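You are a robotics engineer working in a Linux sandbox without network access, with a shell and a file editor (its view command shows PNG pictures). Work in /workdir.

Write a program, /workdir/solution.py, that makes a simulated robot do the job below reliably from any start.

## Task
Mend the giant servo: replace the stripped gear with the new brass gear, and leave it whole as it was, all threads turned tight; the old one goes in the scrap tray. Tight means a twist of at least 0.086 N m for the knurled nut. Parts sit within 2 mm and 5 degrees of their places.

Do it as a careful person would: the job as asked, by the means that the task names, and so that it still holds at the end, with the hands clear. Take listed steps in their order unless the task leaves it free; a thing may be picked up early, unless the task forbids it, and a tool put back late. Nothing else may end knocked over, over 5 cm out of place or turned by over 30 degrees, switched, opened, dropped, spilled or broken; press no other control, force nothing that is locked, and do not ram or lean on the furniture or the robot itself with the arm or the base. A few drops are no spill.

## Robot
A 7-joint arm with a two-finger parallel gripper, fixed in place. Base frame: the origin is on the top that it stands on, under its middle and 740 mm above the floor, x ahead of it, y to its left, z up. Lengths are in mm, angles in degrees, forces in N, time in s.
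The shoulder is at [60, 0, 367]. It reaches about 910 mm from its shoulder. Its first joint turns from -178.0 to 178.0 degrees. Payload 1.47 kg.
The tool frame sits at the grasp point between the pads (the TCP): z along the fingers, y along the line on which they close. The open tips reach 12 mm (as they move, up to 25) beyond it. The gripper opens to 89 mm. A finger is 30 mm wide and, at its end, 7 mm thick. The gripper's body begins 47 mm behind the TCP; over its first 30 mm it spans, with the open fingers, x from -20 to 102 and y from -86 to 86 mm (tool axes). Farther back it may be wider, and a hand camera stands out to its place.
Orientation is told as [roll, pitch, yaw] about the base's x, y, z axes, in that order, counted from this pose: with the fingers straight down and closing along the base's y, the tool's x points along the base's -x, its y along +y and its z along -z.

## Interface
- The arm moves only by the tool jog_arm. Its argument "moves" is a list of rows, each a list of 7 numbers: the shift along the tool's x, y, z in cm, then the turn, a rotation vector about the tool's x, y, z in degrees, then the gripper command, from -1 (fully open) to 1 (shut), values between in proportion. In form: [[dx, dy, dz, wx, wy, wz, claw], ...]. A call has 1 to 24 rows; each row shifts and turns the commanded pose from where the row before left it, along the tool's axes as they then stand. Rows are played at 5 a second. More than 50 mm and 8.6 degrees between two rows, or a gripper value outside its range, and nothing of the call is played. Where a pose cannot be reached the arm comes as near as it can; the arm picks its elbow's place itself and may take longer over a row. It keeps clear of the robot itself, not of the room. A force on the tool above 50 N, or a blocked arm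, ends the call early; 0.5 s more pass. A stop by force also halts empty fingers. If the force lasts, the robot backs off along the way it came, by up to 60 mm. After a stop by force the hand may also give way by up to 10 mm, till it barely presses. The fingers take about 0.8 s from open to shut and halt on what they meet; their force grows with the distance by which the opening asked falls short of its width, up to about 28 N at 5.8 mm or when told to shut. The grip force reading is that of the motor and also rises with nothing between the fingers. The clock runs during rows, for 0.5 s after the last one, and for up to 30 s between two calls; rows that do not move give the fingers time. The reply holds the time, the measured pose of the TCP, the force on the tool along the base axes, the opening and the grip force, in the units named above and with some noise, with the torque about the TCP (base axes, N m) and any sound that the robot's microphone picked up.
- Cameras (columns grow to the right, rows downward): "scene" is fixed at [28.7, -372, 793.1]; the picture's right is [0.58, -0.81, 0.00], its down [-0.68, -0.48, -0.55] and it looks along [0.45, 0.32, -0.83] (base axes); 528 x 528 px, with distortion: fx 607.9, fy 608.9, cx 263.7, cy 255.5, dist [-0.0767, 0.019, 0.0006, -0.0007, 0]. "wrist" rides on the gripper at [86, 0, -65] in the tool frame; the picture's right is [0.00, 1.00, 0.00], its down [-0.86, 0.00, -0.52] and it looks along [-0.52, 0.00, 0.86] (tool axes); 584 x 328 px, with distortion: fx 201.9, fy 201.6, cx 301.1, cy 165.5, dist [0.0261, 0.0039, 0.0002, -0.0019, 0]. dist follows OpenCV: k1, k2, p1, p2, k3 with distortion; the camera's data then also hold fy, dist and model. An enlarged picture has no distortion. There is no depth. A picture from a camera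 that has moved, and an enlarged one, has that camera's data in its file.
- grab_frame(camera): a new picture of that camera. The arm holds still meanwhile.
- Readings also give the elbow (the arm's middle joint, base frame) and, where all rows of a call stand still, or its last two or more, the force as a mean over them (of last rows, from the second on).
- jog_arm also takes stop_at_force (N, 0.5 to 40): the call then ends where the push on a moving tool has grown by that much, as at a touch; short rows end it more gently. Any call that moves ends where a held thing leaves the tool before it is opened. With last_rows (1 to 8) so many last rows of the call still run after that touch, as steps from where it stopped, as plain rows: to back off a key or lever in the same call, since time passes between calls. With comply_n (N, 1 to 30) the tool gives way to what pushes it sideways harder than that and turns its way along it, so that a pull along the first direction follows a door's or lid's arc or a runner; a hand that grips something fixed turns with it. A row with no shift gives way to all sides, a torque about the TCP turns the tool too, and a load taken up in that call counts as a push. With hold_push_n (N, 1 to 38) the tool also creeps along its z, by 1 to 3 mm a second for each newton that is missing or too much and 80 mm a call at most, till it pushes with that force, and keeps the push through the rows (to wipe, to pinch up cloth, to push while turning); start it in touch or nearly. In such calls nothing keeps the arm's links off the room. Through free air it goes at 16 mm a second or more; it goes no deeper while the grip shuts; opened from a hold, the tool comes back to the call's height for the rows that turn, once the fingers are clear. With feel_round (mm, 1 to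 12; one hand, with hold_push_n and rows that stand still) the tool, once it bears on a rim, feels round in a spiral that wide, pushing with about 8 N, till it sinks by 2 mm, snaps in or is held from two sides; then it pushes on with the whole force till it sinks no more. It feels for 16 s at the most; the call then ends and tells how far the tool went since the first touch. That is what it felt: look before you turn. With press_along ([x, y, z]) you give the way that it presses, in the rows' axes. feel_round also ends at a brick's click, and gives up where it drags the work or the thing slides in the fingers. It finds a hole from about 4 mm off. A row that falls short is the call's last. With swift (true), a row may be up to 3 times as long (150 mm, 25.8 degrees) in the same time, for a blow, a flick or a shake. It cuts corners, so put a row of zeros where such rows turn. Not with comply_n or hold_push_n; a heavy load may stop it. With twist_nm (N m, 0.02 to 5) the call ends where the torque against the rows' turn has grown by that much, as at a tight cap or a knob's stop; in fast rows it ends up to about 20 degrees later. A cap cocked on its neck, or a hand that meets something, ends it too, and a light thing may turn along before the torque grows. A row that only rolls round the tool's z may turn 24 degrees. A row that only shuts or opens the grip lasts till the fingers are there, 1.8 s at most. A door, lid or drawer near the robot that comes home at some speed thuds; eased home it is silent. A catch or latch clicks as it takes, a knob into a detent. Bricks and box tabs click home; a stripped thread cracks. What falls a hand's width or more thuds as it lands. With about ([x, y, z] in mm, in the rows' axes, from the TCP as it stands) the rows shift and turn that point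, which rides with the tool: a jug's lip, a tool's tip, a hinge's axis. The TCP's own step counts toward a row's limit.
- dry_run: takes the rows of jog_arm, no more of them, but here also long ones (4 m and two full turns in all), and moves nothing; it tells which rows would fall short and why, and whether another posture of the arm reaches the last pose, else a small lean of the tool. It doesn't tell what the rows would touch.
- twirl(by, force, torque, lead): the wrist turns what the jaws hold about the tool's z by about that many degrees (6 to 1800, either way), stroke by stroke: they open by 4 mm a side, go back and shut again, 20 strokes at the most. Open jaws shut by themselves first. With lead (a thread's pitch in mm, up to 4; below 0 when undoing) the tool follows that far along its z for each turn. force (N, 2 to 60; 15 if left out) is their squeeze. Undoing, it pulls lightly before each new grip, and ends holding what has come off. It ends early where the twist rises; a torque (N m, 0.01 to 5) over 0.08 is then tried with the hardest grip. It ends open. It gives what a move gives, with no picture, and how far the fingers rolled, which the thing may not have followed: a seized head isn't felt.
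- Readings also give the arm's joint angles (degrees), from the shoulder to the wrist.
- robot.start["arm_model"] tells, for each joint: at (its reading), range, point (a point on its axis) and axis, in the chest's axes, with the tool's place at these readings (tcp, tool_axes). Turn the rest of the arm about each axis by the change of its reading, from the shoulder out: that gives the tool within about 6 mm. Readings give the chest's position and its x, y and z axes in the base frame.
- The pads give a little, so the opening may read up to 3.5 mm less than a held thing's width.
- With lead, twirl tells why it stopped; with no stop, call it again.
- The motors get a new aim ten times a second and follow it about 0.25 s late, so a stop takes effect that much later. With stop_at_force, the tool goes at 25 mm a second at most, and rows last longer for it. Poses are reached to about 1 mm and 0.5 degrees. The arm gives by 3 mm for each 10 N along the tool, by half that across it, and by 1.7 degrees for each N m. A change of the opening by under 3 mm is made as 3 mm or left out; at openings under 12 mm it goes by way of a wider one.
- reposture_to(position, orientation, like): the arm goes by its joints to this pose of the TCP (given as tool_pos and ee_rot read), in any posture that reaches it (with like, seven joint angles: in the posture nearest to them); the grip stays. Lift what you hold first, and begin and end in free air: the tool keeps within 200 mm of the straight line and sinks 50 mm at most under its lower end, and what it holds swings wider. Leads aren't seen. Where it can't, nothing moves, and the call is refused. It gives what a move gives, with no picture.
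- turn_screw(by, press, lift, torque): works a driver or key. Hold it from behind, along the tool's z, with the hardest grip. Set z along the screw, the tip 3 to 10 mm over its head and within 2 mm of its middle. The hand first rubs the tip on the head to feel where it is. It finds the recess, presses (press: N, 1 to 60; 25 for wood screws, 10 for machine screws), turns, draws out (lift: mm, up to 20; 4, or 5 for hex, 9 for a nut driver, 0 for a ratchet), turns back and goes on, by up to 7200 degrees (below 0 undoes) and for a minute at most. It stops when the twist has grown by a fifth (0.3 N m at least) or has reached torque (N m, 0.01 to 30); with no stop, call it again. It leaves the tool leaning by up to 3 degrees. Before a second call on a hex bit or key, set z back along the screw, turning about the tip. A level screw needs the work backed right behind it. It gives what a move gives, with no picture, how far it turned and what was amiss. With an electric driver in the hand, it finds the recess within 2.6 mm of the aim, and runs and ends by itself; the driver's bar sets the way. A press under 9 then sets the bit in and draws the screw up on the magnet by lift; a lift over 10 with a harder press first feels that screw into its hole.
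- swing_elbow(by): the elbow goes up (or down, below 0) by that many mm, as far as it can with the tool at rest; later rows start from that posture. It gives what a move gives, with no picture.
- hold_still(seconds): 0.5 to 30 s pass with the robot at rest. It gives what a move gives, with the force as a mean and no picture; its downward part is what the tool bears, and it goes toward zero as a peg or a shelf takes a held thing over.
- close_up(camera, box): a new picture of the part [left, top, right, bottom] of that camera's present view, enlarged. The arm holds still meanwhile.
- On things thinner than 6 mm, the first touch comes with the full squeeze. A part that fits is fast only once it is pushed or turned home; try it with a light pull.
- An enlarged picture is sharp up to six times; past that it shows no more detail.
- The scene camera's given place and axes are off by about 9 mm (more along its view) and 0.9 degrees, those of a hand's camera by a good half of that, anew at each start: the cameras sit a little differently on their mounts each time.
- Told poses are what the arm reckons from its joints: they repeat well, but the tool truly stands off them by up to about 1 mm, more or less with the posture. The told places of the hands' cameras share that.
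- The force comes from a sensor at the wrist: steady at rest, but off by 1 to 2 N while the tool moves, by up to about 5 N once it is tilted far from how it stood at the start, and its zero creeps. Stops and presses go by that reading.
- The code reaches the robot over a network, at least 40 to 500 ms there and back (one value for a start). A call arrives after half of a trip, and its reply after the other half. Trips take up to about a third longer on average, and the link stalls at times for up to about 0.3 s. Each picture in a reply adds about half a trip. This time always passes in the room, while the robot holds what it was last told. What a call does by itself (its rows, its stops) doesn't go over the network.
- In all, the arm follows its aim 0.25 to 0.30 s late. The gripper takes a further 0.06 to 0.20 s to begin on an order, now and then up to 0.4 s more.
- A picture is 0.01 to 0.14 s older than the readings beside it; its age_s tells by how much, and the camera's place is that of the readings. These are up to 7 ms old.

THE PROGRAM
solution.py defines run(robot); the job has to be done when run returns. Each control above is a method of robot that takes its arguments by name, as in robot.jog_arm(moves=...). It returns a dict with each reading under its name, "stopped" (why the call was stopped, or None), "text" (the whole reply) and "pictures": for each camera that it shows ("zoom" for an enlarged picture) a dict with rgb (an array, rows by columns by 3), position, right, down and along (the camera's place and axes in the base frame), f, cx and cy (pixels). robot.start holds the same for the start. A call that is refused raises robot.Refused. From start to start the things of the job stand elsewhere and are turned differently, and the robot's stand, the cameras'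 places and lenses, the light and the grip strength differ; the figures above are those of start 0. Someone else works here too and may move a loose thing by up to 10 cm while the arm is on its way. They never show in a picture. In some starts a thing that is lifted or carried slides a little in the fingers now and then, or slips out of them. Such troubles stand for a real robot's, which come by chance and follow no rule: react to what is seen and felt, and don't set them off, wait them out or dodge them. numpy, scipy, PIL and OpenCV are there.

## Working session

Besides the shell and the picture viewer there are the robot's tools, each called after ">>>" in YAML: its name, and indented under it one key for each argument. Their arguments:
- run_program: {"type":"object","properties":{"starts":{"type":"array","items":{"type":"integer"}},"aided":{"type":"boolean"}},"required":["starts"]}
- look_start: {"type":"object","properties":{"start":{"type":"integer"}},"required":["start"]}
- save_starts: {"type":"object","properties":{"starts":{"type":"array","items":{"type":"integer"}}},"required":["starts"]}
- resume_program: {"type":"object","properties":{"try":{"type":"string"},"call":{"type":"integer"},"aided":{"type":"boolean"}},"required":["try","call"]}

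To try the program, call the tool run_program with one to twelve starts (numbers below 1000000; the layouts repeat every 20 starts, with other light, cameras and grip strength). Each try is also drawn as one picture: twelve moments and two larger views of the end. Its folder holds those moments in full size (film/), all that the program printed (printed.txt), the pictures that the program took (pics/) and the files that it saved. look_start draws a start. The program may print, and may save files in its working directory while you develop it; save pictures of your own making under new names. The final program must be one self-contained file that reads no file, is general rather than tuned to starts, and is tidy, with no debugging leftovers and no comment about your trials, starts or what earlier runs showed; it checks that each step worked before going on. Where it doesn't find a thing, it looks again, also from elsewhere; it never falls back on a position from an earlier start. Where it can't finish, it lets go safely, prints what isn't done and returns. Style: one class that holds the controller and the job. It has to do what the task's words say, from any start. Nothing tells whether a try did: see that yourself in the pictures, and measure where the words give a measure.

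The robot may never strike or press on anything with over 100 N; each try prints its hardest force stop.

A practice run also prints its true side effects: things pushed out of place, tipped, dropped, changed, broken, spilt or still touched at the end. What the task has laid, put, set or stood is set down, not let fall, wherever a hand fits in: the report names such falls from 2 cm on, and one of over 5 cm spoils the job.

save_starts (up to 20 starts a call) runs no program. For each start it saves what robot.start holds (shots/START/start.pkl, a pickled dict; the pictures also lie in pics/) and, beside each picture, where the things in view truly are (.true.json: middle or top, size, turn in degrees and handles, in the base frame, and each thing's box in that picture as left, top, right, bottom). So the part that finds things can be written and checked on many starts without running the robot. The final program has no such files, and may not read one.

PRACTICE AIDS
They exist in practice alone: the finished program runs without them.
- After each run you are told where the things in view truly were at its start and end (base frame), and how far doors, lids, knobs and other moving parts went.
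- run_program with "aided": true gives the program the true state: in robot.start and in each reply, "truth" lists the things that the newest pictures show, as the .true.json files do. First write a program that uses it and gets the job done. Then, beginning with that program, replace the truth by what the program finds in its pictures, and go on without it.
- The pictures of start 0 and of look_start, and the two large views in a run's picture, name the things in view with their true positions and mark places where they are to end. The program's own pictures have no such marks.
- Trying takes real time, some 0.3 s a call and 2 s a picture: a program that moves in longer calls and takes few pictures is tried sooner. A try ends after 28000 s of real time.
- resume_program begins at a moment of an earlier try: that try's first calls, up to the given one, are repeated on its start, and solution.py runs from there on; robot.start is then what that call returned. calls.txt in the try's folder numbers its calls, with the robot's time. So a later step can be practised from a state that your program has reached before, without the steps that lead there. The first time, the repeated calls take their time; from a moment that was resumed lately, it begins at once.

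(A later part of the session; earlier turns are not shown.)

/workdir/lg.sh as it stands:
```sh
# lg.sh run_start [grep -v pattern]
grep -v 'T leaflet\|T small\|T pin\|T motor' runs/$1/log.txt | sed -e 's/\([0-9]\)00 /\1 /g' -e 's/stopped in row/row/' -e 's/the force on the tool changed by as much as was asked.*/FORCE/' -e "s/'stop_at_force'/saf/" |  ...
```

>>> run_program:
  starts: [72,73,74,75,76,77,78,79,80,81,82,83]
  aided: true

```text
start 72: the program ran to its end; ended at 914 s after 568 calls; force stops 0; side effects: none; picture: runs/032_start72/film.png
truly, at the start (base frame, mm): brass gear middle [424.0, -286.0, 8.0], turned -145.0 degrees; round servo horn middle [464.0, -202.0, 78.0], turned 0.0 degrees; gear cover middle [480.0, -202.0, 60.0], turned 0.0 degrees; knurled nut middle [464.0, -202.0, 87.0], turned 0.0 degrees; scrap tray top [480.0, -2.0, 4.0], turned 0.0 degrees; pin board middle [270.0, -192.0, 9.0], turned 0.0 degrees; scrap tray middle [480.0, -2.0, 13.0], turned 0.0 degrees
truly, at the end (base frame, mm): round servo horn middle [464.0, -202.0, 78.0], turned -1.0 degrees; gear cover middle [480.0, -202.0, 60.0], turned 0.0 degrees; knurled nut middle [464.0, -202.0, 87.0], turned -20.0 degrees; stripped gear middle [477.0, -3.0, 12.0], turned -90.0 degrees; scrap tray top [480.0, -2.0, 4.0], turned 0.0 degrees; scrap tray middle [480.0, -2.0, 13.0], turned 0.0 degrees; leaflet middle [511.0, 167.0, 133.0], turned 3.0 degrees; pin board middle [271.0, -190.0, 9.0], turned 1.0 degrees; small battery light middle [780.0, -182.0, 50.0], turned 98.0 degrees
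Setback: the brass gear slipped out of the fingers.
Setback: the brass gear slipped out of the fingers.
The servo is mended.

start 73: the program ran to its end; ended at 655 s after 392 calls; force stops 0; side effects: none; picture: runs/032_start73/film.png
truly, at the start (base frame, mm): brass gear middle [-45.0, -590.0, 8.0], turned 96.0 degrees; round servo horn middle [48.0, -614.0, 78.0], turned -90.0 degrees; gear cover middle [48.0, -630.0, 60.0], turned -90.0 degrees; knurled nut middle [48.0, -614.0, 87.0], turned -90.0 degrees; scrap tray top [248.0, -630.0, 4.0], turned -90.0 degrees; pin board middle [58.0, -420.0, 9.0], turned -90.0 degrees
truly, at the end (base frame, mm): round servo horn middle [48.0, -613.0, 78.0], turned -60.0 degrees; gear cover middle [48.0, -630.0, 61.0], turned -90.0 degrees; knurled nut middle [48.0, -614.0, 87.0], turned 46.0 degrees; stripped gear middle [246.0, -627.0, 12.0], turned -165.0 degrees; scrap tray top [248.0, -630.0, 4.0], turned -90.0 degrees; scrap tray middle [248.0, -630.0, 13.0], turned -90.0 degrees; leaflet middle [412.0, -622.0, 133.0], turned -87.0 degrees; pin board middle [58.0, -420.0, 9.0], turned -90.0 degrees; small battery light middle [68.0, -930.0, 50.0], turned 8.0 degrees
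Setback: the knurled nut slipped out of the fingers.
The servo is mended.

start 74: the program ran to its end; ended at 636 s after 391 calls; force stops 0; side effects: none; picture: runs/032_start74/film.png
truly, at the start (base frame, mm): brass gear middle [319.0, -353.0, 8.0], turned 177.0 degrees; round servo horn middle [468.0, -400.0, 78.0], turned -45.0 degrees; gear cover middle [480.0, -411.0, 60.0], turned -45.0 degrees; knurled nut middle [468.0, -400.0, 87.0], turned -45.0 degrees; scrap tray top [621.0, -270.0, 4.0], turned -45.0 degrees; leaflet middle [677.0, -103.0, 133.0], turned -45.0 degrees
truly, at the end (base frame, mm): round servo horn middle [468.0, -399.0, 78.0], turned -46.0 degrees; gear cover middle [480.0, -411.0, 60.0], turned -45.0 degrees; knurled nut middle [468.0, -400.0, 87.0], turned 69.0 degrees; stripped gear middle [619.0, -269.0, 12.0], turned -135.0 degrees; scrap tray top [621.0, -270.0, 4.0], turned -45.0 degrees; scrap tray middle [621.0, -270.0, 13.0], turned -45.0 degrees; leaflet middle [677.0, -103.0, 133.0], turned -45.0 degrees; pin board middle [338.0, -256.0, 9.0], turned -45.0 degrees; small battery light middle [706.0, -609.0, 50.0], turned 53.0 degrees
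Setback: the output gear is not where it was seen.
The servo is mended.

start 75: the program ran to its end; ended at 652 s after 371 calls; force stops 0; side effects: none; picture: runs/032_start75/film.png
truly, at the start (base frame, mm): brass gear middle [394.0, -144.0, 8.0], turned -145.0 degrees; round servo horn middle [414.0, -52.0, 78.0], turned 0.0 degrees; gear cover middle [430.0, -52.0, 60.0], turned 0.0 degrees; knurled nut middle [414.0, -52.0, 87.0], turned 0.0 degrees; scrap tray top [430.0, 148.0, 4.0], turned 0.0 degrees; pin board middle [220.0, -42.0, 9.0], turned 0.0 degrees
truly, at the end (base frame, mm): round servo horn middle [414.0, -52.0, 78.0], turned 0.0 degrees; gear cover middle [430.0, -52.0, 60.0], turned 0.0 degrees; knurled nut middle [414.0, -52.0, 87.0], turned -157.0 degrees; stripped gear middle [428.0, 148.0, 12.0], turned -75.0 degrees; scrap tray top [430.0, 148.0, 4.0], turned 0.0 degrees; scrap tray middle [430.0, 148.0, 13.0], turned 0.0 degrees; leaflet middle [462.0, 319.0, 133.0], turned 1.0 degrees; pin board middle [220.0, -42.0, 9.0], turned 0.0 degrees; small battery light middle [730.0, -32.0, 50.0], turned 98.0 degrees
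The servo is mended.

start 76: the program ran to its end; ended at 743 s after 385 calls; force stops 0; side effects: none; picture: runs/032_start76/film.png
truly, at the start (base frame, mm): brass gear middle [457.0, -111.0, 8.0], turned -84.0 degrees; round servo horn middle [414.0, -202.0, 78.0], turned 0.0 degrees; gear cover middle [430.0, -202.0, 60.0], turned 0.0 degrees; knurled nut middle [414.0, -202.0, 87.0], turned 0.0 degrees; scrap tray top [430.0, -2.0, 4.0], turned 0.0 degrees; pin board middle [220.0, -192.0, 9.0], turned 0.0 degrees
truly, at the end (base frame, mm): round servo horn middle [414.0, -202.0, 78.0], turned -1.0 degrees; gear cover middle [430.0, -202.0, 60.0], turned 0.0 degrees; knurled nut middle [414.0, -202.0, 87.0], turned 32.0 degrees; stripped gear middle [429.0, 0.0, 12.0], turned -105.0 degrees; scrap tray top [430.0, -2.0, 4.0], turned 0.0 degrees; scrap tray middle [430.0, -2.0, 13.0], turned 0.0 degrees; leaflet middle [518.0, 159.0, 133.0], turned 1.0 degrees; pin board middle [220.0, -192.0, 9.0], turned 0.0 degrees; small battery light middle [730.0, -182.0, 50.0], turned 98.0 degrees
The servo is mended.

start 77: the program ran to its end; ended at 491 s after 329 calls; force stops 0; side effects: none; picture: runs/032_start77/film.png
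truly, at the start (base frame, mm): brass gear middle [401.0, -116.0, 14.0], turned 150.0 degrees; round servo horn middle [364.0, -152.0, 78.0], turned 0.0 degrees; gear cover middle [380.0, -152.0, 60.0], turned 0.0 degrees; knurled nut middle [364.0, -152.0, 87.0], turned 0.0 degrees; scrap tray top [380.0, 48.0, 4.0], turned 0.0 degrees; scrap tray middle [380.0, 48.0, 13.0], turned 0.0 degrees; small battery light middle [680.0, -132.0, 50.0], turned 98.0 degrees; leaflet middle [406.0, 217.0, 133.0], turned -2.0 degrees; pin board middle [170.0, -142.0, 9.0], turned 0.0 degrees
truly, at the end (base frame, mm): motor gear middle [396.0, -152.0, 54.0], turned 0.0 degrees; brass gear middle [394.0, -125.0, 14.0], turned -113.0 degrees; output gear middle [487.0, -117.0, 16.0], turned -2.0 degrees; round servo horn middle [332.0, -68.0, 4.0], turned 78.0 degrees; gear cover middle [224.0, -261.0, 14.0], turned 90.0 degrees; knurled nut middle [463.0, -44.0, 6.0], turned 93.0 degrees; stripped gear middle [378.0, 48.0, 12.0], turned -105.0 degrees; scrap tray top [380.0, 48.0, 4.0], turned 0.0 degrees; scrap tray middle [380.0, 48.0, 13.0], turned 0.0 degrees; pin board middle [170.0, -142.0, 9.0], turned 0.0 degrees; small battery light middle [680.0, -132.0, 50.0], turned 98.0 degrees; leaflet middle [406.0, 217.0, 133.0], turned -2.0 degrees
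Setback: the brass gear could not be gripped.
Setback: the brass gear is not where it was seen.
Setback: the brass gear is not where it was seen.
Setback: the brass gear is not where it was seen.
Setback: the brass gear is not where it was seen.
Setback: the brass gear is not where it was seen.
Setback: the brass gear is not where it was seen.
Setback: the brass gear is not where it was seen.
Setback: the brass gear is not where it was seen.
Setback: the brass gear is not where it was seen.
Stopped: the brass gear could not be brought to its place. Not done: fit the brass gear, fit the output gear, fit the gear cover, fit the horn, fit the knurled nut, see that the stripped gear is in the scrap tray.

start 78: the program ran to its end; ended at 654 s after 394 calls; force stops 0; side effects: none; picture: runs/032_start78/film.png
truly, at the start (base frame, mm): brass gear middle [541.0, -172.0, 14.0], turned -160.0 degrees; round servo horn middle [464.0, -152.0, 78.0], turned 0.0 degrees; gear cover middle [480.0, -152.0, 60.0], turned 0.0 degrees; knurled nut middle [464.0, -152.0, 87.0], turned 0.0 degrees; scrap tray top [480.0, 48.0, 4.0], turned 0.0 degrees; pin board middle [270.0, -142.0, 9.0], turned 0.0 degrees; scrap tray middle [480.0, 48.0, 13.0], turned 0.0 degrees; small battery light middle [780.0, -132.0, 50.0], turned 98.0 degrees
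truly, at the end (base frame, mm): round servo horn middle [464.0, -152.0, 78.0], turned 0.0 degrees; gear cover middle [480.0, -152.0, 60.0], turned 0.0 degrees; knurled nut middle [464.0, -152.0, 87.0], turned -34.0 degrees; stripped gear middle [476.0, 47.0, 12.0], turned -90.0 degrees; scrap tray top [480.0, 48.0, 4.0], turned 0.0 degrees; scrap tray middle [480.0, 48.0, 13.0], turned 0.0 degrees; leaflet middle [469.0, 219.0, 133.0], turned -3.0 degrees; pin board middle [270.0, -142.0, 9.0], turned 0.0 degrees; small battery light middle [780.0, -132.0, 50.0], turned 98.0 degrees
The servo is mended.

start 79: the program ran to its end; ended at 636 s after 377 calls; force stops 0; side effects: none; picture: runs/032_start79/film.png
truly, at the start (base frame, mm): brass gear middle [379.0, -54.0, 8.0], turned 127.0 degrees; round servo horn middle [364.0, -152.0, 78.0], turned 0.0 degrees; gear cover middle [380.0, -152.0, 60.0], turned 0.0 degrees; knurled nut middle [364.0, -152.0, 87.0], turned 0.0 degrees; scrap tray top [380.0, 48.0, 4.0], turned 0.0 degrees; scrap tray middle [380.0, 48.0, 13.0], turned 0.0 degrees; leaflet middle [379.0, 207.0, 133.0], turned 1.0 degrees; small battery light middle [680.0, -132.0, 50.0], turned 98.0 degrees; pin board middle [170.0, -142.0, 9.0], turned 0.0 degrees
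truly, at the end (base frame, mm): round servo horn middle [364.0, -152.0, 78.0], turned -1.0 degrees; gear cover middle [380.0, -152.0, 60.0], turned 0.0 degrees; knurled nut middle [364.0, -152.0, 87.0], turned -22.0 degrees; stripped gear middle [379.0, 47.0, 12.0], turned -90.0 degrees; scrap tray top [380.0, 48.0, 4.0], turned 0.0 degrees; scrap tray middle [380.0, 48.0, 13.0], turned 0.0 degrees; leaflet middle [379.0, 207.0, 133.0], turned 1.0 degrees; pin board middle [170.0, -142.0, 9.0], turned 0.0 degrees; small battery light middle [680.0, -132.0, 50.0], turned 98.0 degrees
The servo is mended.

start 80: the program ran to its end; ended at 616 s after 376 calls; force stops 0; side effects: none; picture: runs/032_start80/film.png
truly, at the start (base frame, mm): brass gear middle [246.0, -122.0, 16.0], turned 138.0 degrees; round servo horn middle [414.0, -52.0, 78.0], turned 0.0 degrees; gear cover middle [430.0, -52.0, 60.0], turned 0.0 degrees; knurled nut middle [414.0, -52.0, 87.0], turned 0.0 degrees; scrap tray top [325.0, 40.0, 4.0], turned 178.0 degrees; pin board middle [241.0, -141.0, 9.0], turned -29.0 degrees; scrap tray middle [325.0, 40.0, 13.0], turned 178.0 degrees
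truly, at the end (base frame, mm): round servo horn middle [414.0, -52.0, 78.0], turned 0.0 degrees; gear cover middle [430.0, -52.0, 60.0], turned 0.0 degrees; knurled nut middle [414.0, -52.0, 87.0], turned -157.0 degrees; stripped gear middle [323.0, 37.0, 12.0], turned -105.0 degrees; scrap tray top [325.0, 40.0, 4.0], turned 178.0 degrees; scrap tray middle [325.0, 40.0, 13.0], turned 178.0 degrees; leaflet middle [427.0, 229.0, 133.0], turned 6.0 degrees; pin board middle [241.0, -141.0, 9.0], turned -29.0 degrees; small battery light middle [730.0, -32.0, 50.0], turned 98.0 degrees
The servo is mended.

start 81: the program ran to its end; ended at 608 s after 378 calls; force stops 0; side effects: none; picture: runs/032_start81/film.png
truly, at the start (base frame, mm): brass gear middle [507.0, -7.0, 8.0], turned 156.0 degrees; round servo horn middle [464.0, -102.0, 78.0], turned 0.0 degrees; gear cover middle [480.0, -102.0, 60.0], turned 0.0 degrees; knurled nut middle [464.0, -102.0, 87.0], turned 0.0 degrees; scrap tray top [480.0, 98.0, 4.0], turned 0.0 degrees; scrap tray middle [480.0, 98.0, 13.0], turned 0.0 degrees; pin board middle [270.0, -92.0, 9.0], turned 0.0 degrees; leaflet middle [560.0, 270.0, 133.0], turned -3.0 degrees
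truly, at the end (base frame, mm): round servo horn middle [464.0, -102.0, 78.0], turned 0.0 degrees; gear cover middle [480.0, -102.0, 60.0], turned 0.0 degrees; knurled nut middle [464.0, -102.0, 87.0], turned -19.0 degrees; stripped gear middle [479.0, 96.0, 12.0], turned -104.0 degrees; scrap tray top [480.0, 98.0, 4.0], turned 0.0 degrees; scrap tray middle [480.0, 98.0, 13.0], turned 0.0 degrees; leaflet middle [560.0, 270.0, 133.0], turned -3.0 degrees; pin board middle [270.0, -92.0, 9.0], turned 0.0 degrees; small battery light middle [780.0, -82.0, 50.0], turned 98.0 degrees
The servo is mended.

start 82: the program ran to its end; ended at 678 s after 416 calls; force stops 0; side effects: none; picture: runs/032_start82/film.png
truly, at the start (base frame, mm): brass gear middle [235.0, 342.0, 8.0], turned 104.0 degrees; round servo horn middle [400.0, 397.0, 78.0], turned 45.0 degrees; gear cover middle [412.0, 409.0, 60.0], turned 45.0 degrees; knurled nut middle [400.0, 397.0, 87.0], turned 45.0 degrees; scrap tray top [369.0, 502.0, 4.0], turned 62.0 degrees; pin board middle [256.0, 267.0, 9.0], turned 45.0 degrees; leaflet middle [196.0, 646.0, 133.0], turned 61.0 degrees; scrap tray middle [369.0, 502.0, 13.0], turned 62.0 degrees
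truly, at the end (base frame, mm): round servo horn middle [400.0, 397.0, 78.0], turned -15.0 degrees; gear cover middle [412.0, 409.0, 60.0], turned 45.0 degrees; knurled nut middle [400.0, 397.0, 87.0], turned 26.0 degrees; stripped gear middle [368.0, 502.0, 12.0], turned 0.0 degrees; scrap tray top [369.0, 502.0, 4.0], turned 62.0 degrees; scrap tray middle [369.0, 502.0, 13.0], turned 62.0 degrees; leaflet middle [196.0, 646.0, 133.0], turned 61.0 degrees; small battery light middle [610.0, 635.0, 50.0], turned 143.0 degrees; pin board middle [256.0, 267.0, 9.0], turned 45.0 degrees
Setback: the horn is not where it was seen.
Setback: the horn could not be gripped.
The servo is mended.

start 83: the program ran to its end; ended at 684 s after 381 calls; force stops 0; side effects: none; picture: runs/032_start83/film.png
truly, at the start (base frame, mm): brass gear middle [345.0, -299.0, 8.0], turned -89.0 degrees; round servo horn middle [414.0, -152.0, 78.0], turned 0.0 degrees; gear cover middle [430.0, -152.0, 60.0], turned 0.0 degrees; knurled nut middle [414.0, -152.0, 87.0], turned 0.0 degrees; scrap tray top [430.0, 48.0, 4.0], turned 0.0 degrees; leaflet middle [390.0, 217.0, 133.0], turned -1.0 degrees; scrap tray middle [430.0, 48.0, 13.0], turned 0.0 degrees
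truly, at the end (base frame, mm): round servo horn middle [414.0, -152.0, 78.0], turned -1.0 degrees; gear cover middle [430.0, -152.0, 60.0], turned 0.0 degrees; knurled nut middle [414.0, -152.0, 87.0], turned -20.0 degrees; stripped gear middle [428.0, 45.0, 12.0], turned -105.0 degrees; scrap tray top [430.0, 48.0, 4.0], turned 0.0 degrees; scrap tray middle [430.0, 48.0, 13.0], turned 0.0 degrees; leaflet middle [390.0, 217.0, 133.0], turned -1.0 degrees; pin board middle [220.0, -142.0, 9.0], turned 0.0 degrees; small battery light middle [730.0, -132.0, 50.0], turned 98.0 degrees
The servo is mended.
```

```bash
cd /workdir; bash lg.sh 032_start77 200 | sed -e 's/F \[.*gap/gap/' > /tmp/l; n=$(grep -n 'SETBACK' /tmp/l | head -1 | cut -d: -f1); grep '^servo\|^table' /tmp/l; sed -n "$((n-24)),$((n+42))p" /tmp/l | cut -c1-190
```

```text
servo [364.33 -152.14 0.00 | 0.1 t0.0] 0.597
table [5.340000152587891, 5.199999809265137, 4.909999847412109] brass spots [1.07, 403.33, -117.64] [1.05, 400.33, -113.14] [0.72, 400.33, -119.14] [0.31, 179.83, -350.14] [0.21, 727.33, -114.64] [0.1
    #166 261.1 jog 1  [377.6, 47.4, 135.2] [-0.2, 0.4, 75.1] gap 32.8 0.2 J7 96.7 E 656.8   
    #167 close_up wrist real 430 
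examine stripped gear [378.41 49.82 0.00 | -125.1 t0.0] 0.854 lie [378.03 47.87 4.00 | -0.0 t0.0] 0.418
colour 0.699
green 1.000
    #168 265.6 jog 5  [402.3, -118.1, 133.8] [0.0, -0.1, 75.1] gap 32.8 0.0 J7 96.2 E 654.9   
    #169 close_up wrist real 438 
examine brass gear [402.48 -112.72 -0.00 | -0.8 t0.0] 0.623 lie [400.93 -117.84 10.00 | -0.0 t0.0] 0.241
colour 0.784
=== pick brass gear
    #170 grab_frame wrist real 443 
stands
plan [402.48 -112.72 0.00 | -0.8 t0.0] hand [399.94 -102.01 30.00 | 103.4 t180.0] middle in hand [11.0, -0.0, 23.12] gap 32.198 cost 4.656
    #171 270.2 jog 4  [399.5, -101.7, 135.5] [0.0, 0.0, 103.2] gap 32.8 0.0 J7 69.4 E 657.0   
    #172 271.6 jog 4  [398.6, -101.8, 53.4] [0.1, 0.0, 103.2] gap 32.8 0.1 J7 98.1 E 613.1   
    #173 close_up wrist real 447 
near [400.14 -110.30 0.00 | -1.4 t0.0] 0.442
    #174 273.4 jog 4 {saf: 4} [397.7, -98.8, 36.0] [0.1, 0.0, 103.7] gap 32.8 0.0 J7 103.9 E 602.0   
    #175 274.7 jog 3 {saf: 4} [396.8, -100.4, 30.7] [0.1, 0.1, 103.2] gap 32.8 0.1 J7 105.5 E 597.9   
    #176 275.9 jog 1  [396.8, -99.1, 30.5] [0.1, 0.0, 103.2] gap 0.0 22.2 J7 105.5 E 597.9   
        T brass gear [401.0, -125.0, 14.0] -155.0 0
    #177 277.2 jog 1  [397.4, -100.6, 30.6] [0.1, 0.0, 103.2] gap 31.9 0.0 J7 105.2 E 598.0   
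        T brass gear [394.0, -125.0, 14.0] -113.0 0
    #178 278.8 jog 4  [396.8, -100.1, 134.2] [0.2, 0.0, 103.2] gap 31.9 0.0 J7 68.9 E 657.0   
SETBACK the brass gear could not be gripped
    #179 279.7 jog 1  [401.9, -112.5, 135.7] [0.1, 0.0, 103.3] gap 31.9 0.1 J7 70.1 E 654.9   
    #180 close_up wrist real 455 
examine brass gear [393.28 -121.61 0.00 | -3.6 t0.0] 0.437 lie [402.26 -131.31 8.10 | 112.0 t90.0] 0.026
colour -0.409
    #181 285.0 jog 11  [392.4, -121.9, 134.7] [-0.2, 0.4, -166.7] gap 31.9 0.1 J7 -3.4 E 636.0   
    #182 close_up wrist real 462 
    #183 288.1 jog 11  [392.8, -122.6, 134.0] [0.2, -0.2, -76.8] gap 31.9 0.0 J7 -79.4 E 585.8   
    #184 close_up wrist real 465 
examine3 brass gear [394.88 -124.61 7.00 | -0.0 t0.0] [394.88, -124.61, 13.88] 0.2 [103.3, -166.7, -76.8]
colour 1.126
=== pick brass gear
    #185 grab_frame wrist real 477 
stands
plan [394.94 -125.22 6.00 | -2.4 t0.0] hand [394.98 -114.22 36.00 | 89.8 t180.0] middle in hand [11.0, 0.0, 23.12] gap 32.185 cost 3.882
    #186 300.2 jog 24  [394.3, -113.6, 134.2] [0.4, -0.2, 89.5] gap 31.9 0.0 J7 79.9 E 657.0   
    #187 301.5 jog 3  [395.6, -114.8, 60.0] [0.0, -0.1, 90.1] gap 31.9 0.0 J7 107.6 E 616.9   
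    #188 close_up wrist real 484 
near [397.90 -123.83 6.00 | -0.9 t0.0] 0.195
SETBACK the brass gear is not where it was seen
    #189 302.8 swi 0 {'by': 200} [395.2, -114.5, 60.1] [0.0, -0.1, 90.1] gap 31.9 0.0 J7 102.8 E 620.9   
    #190 304.1 jog 3  [394.5, -114.6, 135.1] [-0.3, 0.2, 90.1] gap 31.9 0.1 J7 75.2 E 658.0   
    #191 304.9 jog 1  [393.6, -124.6, 134.7] [0.3, -0.1, 90.1] gap 31.9 0.0 J7 74.8 E 657.1   
    #192 close_up wrist real 487 
examine brass gear [395.07 -118.18 0.00 | 13.1 t0.0] 0.296 lie [397.29 -131.41 14.70 | 53.0 t133.0] 0.137
colour -0.461
colour -1.454
    #193 309.7 jog 6  [394.6, -123.2, 300.3] [0.1, 0.0, 90.1] gap 31.9 0.1 J7 51.6 E 644.0   
    #194 312.5 jog 11  [353.4, -125.0, 300.0] [-0.1, -0.2, -179.8] gap 31.9 0.0 J7 -33.8 E 645.0   
    #195 grab_frame wrist real 499 
stands scrap tray [378.56 49.67 0.00 | 180.0 t0.0] pin board [170.81 -141.58 0.00 | 180.0 t0.0]
spots [0.63, 392.06, -125.08] [0.22, 452.06, -123.58] [0.25, 378.56, 15.92] [0.17, 336.56, -98.08] [0.24, 221.06, -311.08] [0.25, 375.56, -476.08]
    #196 315.4 jog 5  [391.9, -126.0, 135.4] [0.0, 0.1, -179.9] gap 31.9 0.0 J7 -19.1 E 658.1   
    #197 close_up wrist real 502 
examine brass gear [391.19 -125.25 0.00 | -2.6 t0.0] 0.563 lie [396.26 -125.48 10.00 | -0.0 t0.0] 0.388
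colour 1.193
=== pick brass gear
    #198 grab_frame wrist real 510 
stands pin board [173.06 -142.33 0.00 | -0.0 t0.0]
plan [394.23 -125.30 6.00 | -2.6 t0.0] hand [394.31 -114.30 36.00 | 89.6 t180.0] middle in hand [11.0, -0.0, 23.12] gap 32.185 cost 3.255
    #199 321.7 jog 11  [394.9, -114.0, 135.1] [0.1, 0.2, 89.4] gap 31.9 0.0 J7 73.7 E 658.0   
    #2 323.1 jog 4  [393.2, -114.5, 59.8] [-0.3, -0.1, 89.6] gap 31.9 0.1 J7 90.7 E 628.0   
    #201 close_up wrist real 515 
```

```bash
cd /workdir; bash lg.sh 032_start73 200 | sed -e 's/F \[.*gap/gap/' > /tmp/l73; grep 'horn\|cover\|snap\|SETBACK' /tmp/l73 | cut -c1-170 | uniq | sed -n '8,90p'
```

```text
        T round servo horn [49.0, -614.0, 97.0] -90.0 1
        T round servo horn [49.0, -613.0, 112.0] -90.0 1
        T round servo horn [49.0, -614.0, 113.0] -90.0 1
in hand horn was [0.06, -0.03, 26.9] now [-0.02, -0.14, 26.9] yaw 0.544 0.738 full [0.11, -0.23, 26.74] [0.79, -0.34, 0.48] 0.827
        T round servo horn [169.0, -507.0, 113.0] -90.0 1
        T round servo horn [170.0, -507.0, 113.0] -90.0 1
        T round servo horn [168.0, -547.0, 113.0] -90.0 2
        T round servo horn [169.0, -547.0, 113.0] -90.0 2
in hand horn was [-0.02, -0.14, 26.9] now [-0.04, -0.14, 26.9] yaw 0.032 0.756 full [0.23, -0.22, 26.62] [0.91, -0.25, 0.47] 0.840
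        T round servo horn [170.0, -547.0, 9.0] -90.0 2
        T round servo horn [170.0, -548.0, 4.0] -90.0 2
        T round servo horn [169.0, -547.0, 4.0] -90.0 0
on servo gear cover [48.31 -612.47 45.80 | -90.6 t0.0] 0.672 rel [0.04 -0.11 -0.20 | -0.3 t0.0]
=== pick gear cover
        T gear cover [47.0, -630.0, 85.0] -90.0 0
        T gear cover [47.0, -630.0, 120.0] -90.0 0
in hand gear cover was [-15.64, -0.03, 28.76] now [-14.6, -0.07, 28.75] yaw 0.225 0.760 full [-15.37, -0.1, 29.25] [0.03, 0.46, 0.07] 0.792
        T gear cover [-74.0, -496.0, 120.0] 0.0 0
        T gear cover [-74.0, -497.0, 121.0] 0.0 0
        T gear cover [-46.0, -497.0, 120.0] 0.0 1
in hand gear cover was [-14.6, -0.07, 28.75] now [-14.58, -0.07, 28.75] yaw 0.099 0.635 full [-17.51, -0.08, 30.39] [-0.1, -0.74, 0.05] 0.669
        T gear cover [-47.0, -498.0, 19.0] 0.0 1
        T gear cover [-47.0, -498.0, 14.0] 0.0 0
examine gear cover [-62.86 -496.08 0.00 | -0.5 t0.0] 0.923 lie [-62.22 -496.58 1.00 | -0.0 t0.0] 0.964
=== pick gear cover
        T gear cover [-47.0, -497.0, 14.0] 0.0 0
        T gear cover [-46.0, -497.0, 25.0] 0.0 0
        T gear cover [-46.0, -496.0, 120.0] 0.0 0
in hand gear cover was [-15.54, -0.08, 28.15] now [-14.92, -0.27, 28.15] yaw 0.057 0.643 full [-17.89, -0.25, 29.94] [-0.09, -0.41, 0.23] 0.681
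        T gear cover [47.0, -630.0, 121.0] -90.0 1
        T gear cover [48.0, -629.0, 121.0] -90.0 0
in hand gear cover was [-14.92, -0.27, 28.15] now [-14.88, -0.22, 28.15] yaw -0.048 0.734 full [-16.14, -0.42, 29.05] [0.28, 0.54, 0.04] 0.773
        T gear cover [49.0, -628.0, 86.0] -90.0 0
        T gear cover [48.0, -629.0, 85.0] -90.0 0
        T gear cover [48.0, -629.0, 83.0] -90.0 0
        T gear cover [48.0, -629.0, 84.0] -90.0 0
        T gear cover [48.0, -629.0, 65.0] -90.0 0
        T gear cover [48.0, -630.0, 61.0] -91.0 0
on servo gear cover [48.52 -612.77 47.00 | -90.8 t0.0] 0.728 rel [0.06 -0.06 1.00 | -0.5 t0.0]
        T gear cover [48.0, -630.0, 61.0] -90.0 0
    #273 479.5 jog 8 {'hold_push_n': 22, 'comply_n': 2} [47.8, -629.5, 95.9] [0.1, -0.2, 89.8] gap 17.5 0.7 J7 -5.0 E 522.1 {'heard': 'snap'}  
        T gear cover [48.0, -630.0, 60.0] -90.0 0
        T gear cover [48.0, -630.0, 61.0] -90.0 0
examine horn [170.22 -545.36 0.00 | -0.0 t0.0] 0.852 lie [169.78 -545.36 1.00 | -0.0 t0.0] 1.081
=== pick horn
        T round servo horn [170.0, -547.0, 4.0] -90.0 0
        T round servo horn [170.0, -547.0, 17.0] -90.0 0
        T round servo horn [170.0, -547.0, 113.0] -90.0 0
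        T round servo horn [169.0, -547.0, 113.0] -90.0 0
in hand horn was [-0.78, -0.01, 26.2] now [-1.5, -0.2, 26.2] yaw -0.447 0.731 full [-1.15, -0.12, 25.84] [-0.4, -0.19, -0.21] 0.787
        T round servo horn [47.0, -613.0, 113.0] -60.0 0
        T round servo horn [49.0, -612.0, 113.0] -60.0 0
        T round servo horn [48.0, -612.0, 113.0] -60.0 0
in hand horn was [-1.5, -0.2, 26.2] now [-1.46, -0.17, 26.2] yaw -0.015 0.737 full [-1.23, -0.12, 25.94] [-0.46, -0.18, -0.18] 0.777
        T round servo horn [47.0, -613.0, 99.0] -60.0 1
        T round servo horn [48.0, -613.0, 98.0] -60.0 0
        T round servo horn [48.0, -614.0, 97.0] -60.0 0
        T round servo horn [48.0, -613.0, 96.0] -60.0 1
        T round servo horn [48.0, -613.0, 78.0] -60.0 1
        T round servo horn [48.0, -613.0, 78.0] -60.0 0
on servo horn [48.31 -612.75 75.00 | -0.0 t0.0] 0.828 rel [-0.27 -0.05 1.00 | 0.2 t0.0]
        T gear cover [48.0, -630.0, 61.0] -90.0 1
        T gear cover [48.0, -630.0, 61.0] -90.0 0
        T gear cover [48.0, -630.0, 61.0] -90.0 1
```

```bash
cd /workdir; bash lg.sh 032_start82 200 | sed -e 's/F \[.*gap/gap/' > /tmp/l; n=$(grep -n 'SETBACK' /tmp/l | head -1 | cut -d: -f1); sed -n "$((n-6)),$((n+62))p" /tmp/l | grep -v 'close_up\|grab_fr' | cut -c1-190
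```

```text
    #275 446.9 jog 6  [243.8, 425.0, 135.0] [0.0, 0.1, 136.1] gap 43.5 0.1 J7 104.2 E 629.1   
    #276 448.4 jog 4  [242.8, 424.7, 46.7] [0.0, 0.1, 135.9] gap 43.5 0.0 J7 99.9 E 587.9   
        T round servo horn [304.0, 418.0, 4.0] -45.0 0
        T round servo horn [328.0, 415.0, 4.0] -45.0 0
near [247.73 420.14 0.00 | -82.6 t0.0] 0.007
SETBACK the horn is not where it was seen
    #278 450.2 jog 3  [242.8, 424.2, 134.6] [-0.1, 0.1, 135.9] gap 43.5 0.1 J7 104.6 E 630.1   
    #279 452.1 jog 6  [243.6, 424.4, 135.7] [0.4, -0.1, 90.7] gap 43.5 0.1 J7 145.0 E 628.1   
examine horn [247.30 418.84 0.00 | -62.2 t0.0] 0.020 lie [226.56 412.47 24.90 | 98.0 t90.0] -0.145
colour 0.033
colour 0.035
    #281 456.5 jog 6  [243.2, 424.6, 300.0] [0.3, -0.1, 90.8] gap 43.5 0.0 J7 155.3 E 659.9   
    #282 460.7 jog 17  [213.9, 396.0, 299.6] [0.1, -0.1, -134.2] gap 43.5 0.0 J7 26.6 E 663.1   
stands pin board [257.06 267.43 0.00 | 45.0 t0.0]
spots [0.56, 329.44, 414.05] [0.24, 275.44, 270.05] [0.25, 221.44, 214.55]
    #284 464.5 jog 11  [329.5, 414.5, 134.9] [0.0, -0.2, 135.5] gap 43.5 0.0 J7 83.8 E 609.0   
examine horn [328.99 414.11 0.00 | -14.0 t0.0] 0.898 lie [329.04 414.05 0.00 | -0.0 t0.0] 1.083
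colour 1.004
=== pick horn
stands scrap tray [368.02 505.93 0.00 | 62.4 t0.0] pin board [258.94 266.30 0.00 | 45.0 t0.0]
plan [328.99 414.11 0.00 | -14.0 t0.0] hand [321.31 411.89 26.50 | 16.1 t180.0] middle in hand [-8.0, 0.0, 21.0] gap 43.8 cost 3.059
    #287 472.9 jog 24  [322.3, 413.0, 134.6] [-0.4, 0.0, -25.1] gap 43.5 0.0 J7 -96.0 E 620.0   
    #288 474.6 jog 5  [321.0, 412.7, 134.9] [-0.4, 0.0, 16.4] gap 43.5 0.2 J7 -134.2 E 620.0   
    #289 476.2 jog 4  [321.0, 412.7, 46.0] [0.2, -0.2, 16.2] gap 43.5 0.1 J7 -131.2 E 578.1   
near [328.77 414.26 0.00 | -14.0 t0.0] 0.939
    #291 478.1 jog 3 {saf: 4} [320.4, 413.0, 32.6] [0.0, -0.1, 16.0] gap 43.5 0.0 J7 -131.9 E 570.0   
    #292 479.5 jog 3 {saf: 4} [320.9, 412.3, 29.3] [-0.1, -0.1, 15.9] gap 43.5 0.2 J7 -131.7 E 568.9  row 3: FORCE
    #293 481.4 jog 4  [321.0, 412.0, 135.2] [0.0, -0.1, 15.9] gap 43.5 0.2 J7 -133.7 E 621.1   
SETBACK the horn could not be gripped
    #294 486.9 jog 24  [326.8, 414.3, 135.1] [-0.1, 0.0, 179.7] gap 43.5 0.1 J7 44.9 E 615.1   
    #295 489.3 jog 9  [328.1, 414.9, 134.1] [0.1, -0.2, 105.9] gap 43.5 0.0 J7 110.7 E 605.0   
examine horn [329.54 414.47 0.00 | -14.0 t0.0] 0.864 lie [329.59 413.51 2.00 | -0.0 t0.0] 1.061
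colour 0.984
=== pick horn
stands scrap tray [369.00 505.40 0.00 | 62.4 t0.0]
plan [329.54 414.47 0.00 | -14.0 t0.0] hand [332.11 411.40 26.50 | -49.9 t180.0] middle in hand [4.0, 0.0, 21.0] gap 43.629 cost 3.242
    #298 497.5 jog 24  [332.2, 412.0, 135.1] [-0.2, -0.1, -57.8] gap 43.5 0.1 J7 -66.8 E 619.1   
    #299 498.4 jog 1  [332.7, 411.8, 135.4] [-0.2, -0.1, -49.4] gap 43.5 0.1 J7 -74.4 E 618.9   
    #3 499.9 jog 4  [331.7, 412.5, 44.9] [-0.2, -0.1, -50.1] gap 43.5 0.0 J7 -74.8 E 575.9   
near [328.81 413.72 -0.00 | -14.0 t0.0] 0.914
    #302 501.5 jog 3 {saf: 4} [330.5, 410.3, 33.1] [0.4, 0.1, -50.1] gap 43.5 0.0 J7 -74.9 E 569.9   
    #303 502.8 jog 3 {saf: 4} [331.2, 411.5, 26.2] [-0.2, -0.1, -50.1] gap 43.5 0.0 J7 -74.8 E 564.9   
    #304 503.8 jog 1  [331.3, 411.5, 26.3] [-0.2, -0.1, -50.1] gap 31.5 28.4 J7 -74.8 E 564.9   
        T round servo horn [328.0, 415.0, 4.0] -44.0 0
    #305 505.1 jog 3  [330.9, 410.9, 37.9] [-0.3, -0.1, -50.1] gap 31.5 27.8 J7 -74.6 E 572.0   
        T round servo horn [328.0, 415.0, 16.0] -44.0 1
    #306 506.6 jog 4  [330.9, 411.2, 135.6] [-0.2, -0.1, -50.0] gap 31.5 27.5 J7 -74.6 E 619.0   
        T round servo horn [328.0, 415.0, 114.0] -44.0 1
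        T round servo horn [329.0, 415.0, 114.0] -44.0 1
in hand horn was [4.0, 0.02, 26.29] now [4.13, 0.02, 26.29] yaw 0.308 0.789 full [3.88, -0.06, 26.56] [0.46, -0.11, 0.18] 0.811
    #308 508.6 jog 4  [404.8, 395.4, 134.6] [0.1, 0.2, -20.8] gap 31.5 28.4 J7 -109.6 E 604.9   
        T round servo horn [401.0, 398.0, 113.0] -15.0 0
    #309 509.5 jog 1  [405.4, 395.1, 134.5] [-0.3, -0.2, -20.9] gap 31.5 27.9 J7 -109.0 E 605.1   
        T round servo horn [401.0, 397.0, 112.0] -15.0 1
resight [0.8, 1.05] 0.081
in hand horn was [4.13, 0.02, 26.29] now [4.16, 0.01, 26.29] yaw -0.052 0.790 full [3.95, -0.07, 26.52] [0.59, -0.17, 0.17] 0.812
    #312 511.5 jog 3 {saf: 4} [404.7, 395.2, 120.5] [-0.3, -0.1, -20.9] gap 31.5 27.6 J7 -108.8 E 600.0   
```

```bash
cd /workdir; grep -h '^examine\|^plan\|^set down\|SETBACK\|FLIP\|T brass' runs/032_start72/log.txt | cut -c1-170 | uniq | sed -n '1,70p'; grep -c 'FLIP' runs/032*/log.txt | tr '\n' ' '; grep -c 'SHORT' runs/032*/log.txt | tr '\n' ' '
```

```text
        T brass gear [424.0, -286.0, 8.0] -145.000 0
set down [576.42 -118.76 -0.10 | -111.7 t0.2] lean 0.000 landing 26.829 [-21.6, 42.6, 8.2, 112.0, -13.1, 26.2, -3.9]
set down [576.26 -262.41 -0.20 | -0.2 t0.1] lean 0.000 landing 26.458 [-33.7, 48.9, 7.1, 99.1, -9.5, 32.7, -20.7]
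set down [382.58 -132.64 -0.13 | 90.6 t0.1] lean -0.000 landing 29.644 [-33.3, 24.8, 6.8, 150.5, -30.2, 5.9, -87.1]
set down [600.01 -178.31 -0.19 | -6.4 t0.5] lean -0.000 landing 26.936 [-28.5, 47.7, 10.6, 102.1, -14.8, 31.4, -8.7]
set down [477.54 -3.07 4.00 | -77.1 t0.2] lean 0.000 landing 34.613 [-8.4, 29.3, 6.0, 137.7, -12.0, 13.4, 98.5]
examine stripped gear [477.27 -4.22 7.00 | -77.6 t0.0] 0.895 lie [477.56 -3.87 6.00 | -0.0 t0.0] 0.442
examine brass gear [423.91 -286.72 0.00 | -2.0 t0.0] 0.726 lie [423.56 -281.91 10.00 | -0.0 t0.0] 0.551
plan [423.91 -286.72 0.00 | -2.0 t0.0] hand [423.91 -286.72 30.00 | 3.5 t180.0] middle in hand [-0.0, -0.0, 23.12] gap 32.106 cost 0.853
        T brass gear [424.0, -285.0, 19.0] -145.000 0
        T brass gear [424.0, -286.0, 113.0] -145.000 0
        T brass gear [424.0, -286.0, 112.0] -145.000 0
        T brass gear [484.0, -233.0, 15.0] 64.000 28
        T brass gear [483.0, -234.0, 15.0] 65.000 33
SETBACK the brass gear slipped out of the fingers
examine brass gear [456.70 -220.94 7.00 | 93.7 t0.0] 0.144 lie [449.29 -214.62 16.10 | -27.0 t90.0] 0.182
examine brass gear [476.38 -237.95 0.00 | -0.7 t0.0] 0.335 lie [487.81 -231.85 11.80 | -49.0 t32.0] 0.659
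examine3 brass gear [486.84 -232.09 9.80 | -53.0 t32.0] [483.93, -234.28, 15.63] 0.425 [-179.9, -90.1, 0.2]
plan [486.84 -232.09 9.80 | -53.0 t32.0] hand [484.07 -242.28 35.13 | 91.0 t180.0] middle in hand [-8.0, 0.0, 19.5] gap 32.232 cost 3.189
        T brass gear [482.0, -233.0, 15.0] 61.000 36
        T brass gear [482.0, -233.0, 26.0] 61.000 36
        T brass gear [482.0, -233.0, 115.0] 61.000 36
        T brass gear [324.0, -252.0, 114.0] 150.000 36
        T brass gear [364.0, -251.0, 113.0] 150.000 36
        T brass gear [371.0, -252.0, 112.0] 151.000 44
        T brass gear [372.0, -251.0, 12.0] 151.000 44
        T brass gear [372.0, -251.0, 10.0] 151.000 44
set down [372.65 -247.65 4.10 | 43.9 t25.4] lean 20.212 landing 29.456 [-56.8, 31.6, 21.1, 135.2, 106.4, 2.2, -146.6]
        T brass gear [374.0, -251.0, 9.0] 152.000 35
examine brass gear [370.72 -255.84 0.00 | 30.3 t0.0] 0.272 lie [377.79 -244.93 10.80 | -30.0 t32.0] 0.563
examine3 brass gear [375.49 -247.82 2.80 | -30.0 t32.0] [373.67, -250.97, 8.63] 0.478 [-134.7, -44.5, 45.3]
plan [375.49 -247.82 2.80 | -30.0 t32.0] hand [369.67 -257.90 28.13 | 60.0 t180.0] middle in hand [-8.0, 0.0, 19.5] gap 32.200 cost 0.548
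        T brass gear [373.0, -251.0, 9.0] 152.000 35
        T brass gear [374.0, -251.0, 21.0] 152.000 35
        T brass gear [374.0, -251.0, 116.0] 152.000 35
        T brass gear [338.0, -246.0, 117.0] 128.000 35
        T brass gear [328.0, -280.0, 116.0] 147.000 36
        T brass gear [325.0, -284.0, 115.0] 147.000 20
        T brass gear [333.0, -266.0, 19.0] 139.000 96
        T brass gear [325.0, -236.0, 8.0] -115.000 180
SETBACK the brass gear slipped out of the fingers
examine brass gear [314.69 -298.75 0.00 | -45.0 t0.0] 0.038 lie [316.12 -294.80 0.80 | 135.0 t32.0] -0.119
examine brass gear [312.38 -166.27 7.00 | 9.1 t0.0] 0.104 lie [326.62 -163.11 11.10 | -8.0 t90.0] 0.096
examine brass gear [307.05 -173.32 7.00 | -4.9 t0.0] 0.137 lie [304.06 -186.71 8.10 | -79.0 t90.0] -0.008
examine brass gear [466.86 -44.11 0.00 | -4.3 t0.0] 0.230 lie [473.00 -41.40 15.70 | -176.0 t133.0] -0.007
examine brass gear [323.95 -240.51 -0.00 | -8.4 t0.0] 0.268 lie [323.91 -231.23 26.00 | -180.0 t180.0] 0.684
examine3 brass gear [323.91 -235.63 17.00 | -180.0 t180.0] [323.91, -235.63, 10.12] 0.591 [-90.3, 179.9, 44.8]
plan [323.91 -235.63 17.00 | -180.0 t180.0] hand [323.91 -243.63 29.62 | 90.0 t180.0] middle in hand [-8.0, 0.0, 19.5] gap 32.200 cost 0.267
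        T brass gear [324.0, -236.0, 8.0] -116.000 179
        T brass gear [324.0, -236.0, 20.0] -116.000 179
        T brass gear [323.0, -235.0, 114.0] -116.000 179
        T brass gear [311.0, -253.0, 113.0] -129.000 179
        T brass gear [301.0, -304.0, 114.0] -129.000 179
        T brass gear [299.0, -311.0, 113.0] -131.000 158
        T brass gear [299.0, -312.0, 113.0] -131.000 158
        T brass gear [297.0, -321.0, 116.0] -138.000 134
        T brass gear [295.0, -328.0, 120.0] -155.000 112
        T brass gear [295.0, -328.0, 16.0] -155.000 112
        T brass gear [295.0, -328.0, 13.0] -155.000 112
set down [297.01 -320.02 16.11 | 166.9 t112.4] lean 68.000 landing 25.198 [-60.5, 53.7, 33.3, 138.3, -113.3, 94.4, 175.3]
        T brass gear [301.0, -332.0, 8.0] -108.000 133
examine brass gear [301.68 -331.76 0.00 | 169.7 t0.0] 0.226 lie [307.46 -325.66 22.70 | 135.0 t133.0] 0.606
examine3 brass gear [304.64 -327.68 14.70 | 135.0 t133.0] [301.09, -331.23, 10.01] 0.532 [-148.6, -58.2, 31.6]
plan [304.64 -327.68 14.70 | 135.0 t133.0] hand [295.43 -336.89 29.51 | 45.0 t180.0] middle in hand [-8.0, -0.0, 19.5] gap 32.200 cost 1.485
        T brass gear [301.0, -332.0, 8.0] -110.000 133
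        T brass gear [301.0, -331.0, 20.0] -110.000 133
        T brass gear [300.0, -331.0, 114.0] -110.000 133
        T brass gear [311.0, -253.0, 115.0] -78.000 133
        T brass gear [311.0, -252.0, 115.0] -78.000 133
        T brass gear [301.0, -303.0, 114.0] -78.000 133
runs/032_start72/log.txt:0 runs/032_start73/log.txt:0 runs/032_start74/log.txt:0 runs/032_start75/log.txt:0 runs/032_start76/log.txt:0 runs/032_start77/log.txt:0 runs/032_start78/log.txt:0 runs/032_start79/log.txt:0 runs/032_start80/log.txt:0 runs/032_start81/log.txt:0 runs/032_start82/log.txt:0 runs/032_start83/log.txt:0 runs/032_start72/log.txt:0 runs/032_start73/log.txt:0 runs/032_start74/log.txt:0 runs/032_start75/log.txt:0 runs/032_start76/log.txt:0 runs/032_start77/log.txt:0 runs/032_start78/log.txt:0 runs/032_start79/log.txt:0 runs/032_start80/log.txt:0 runs/032_start81/log.txt:0 runs/032_start82/log.txt:0 runs/032_start83/log.txt:0 
```

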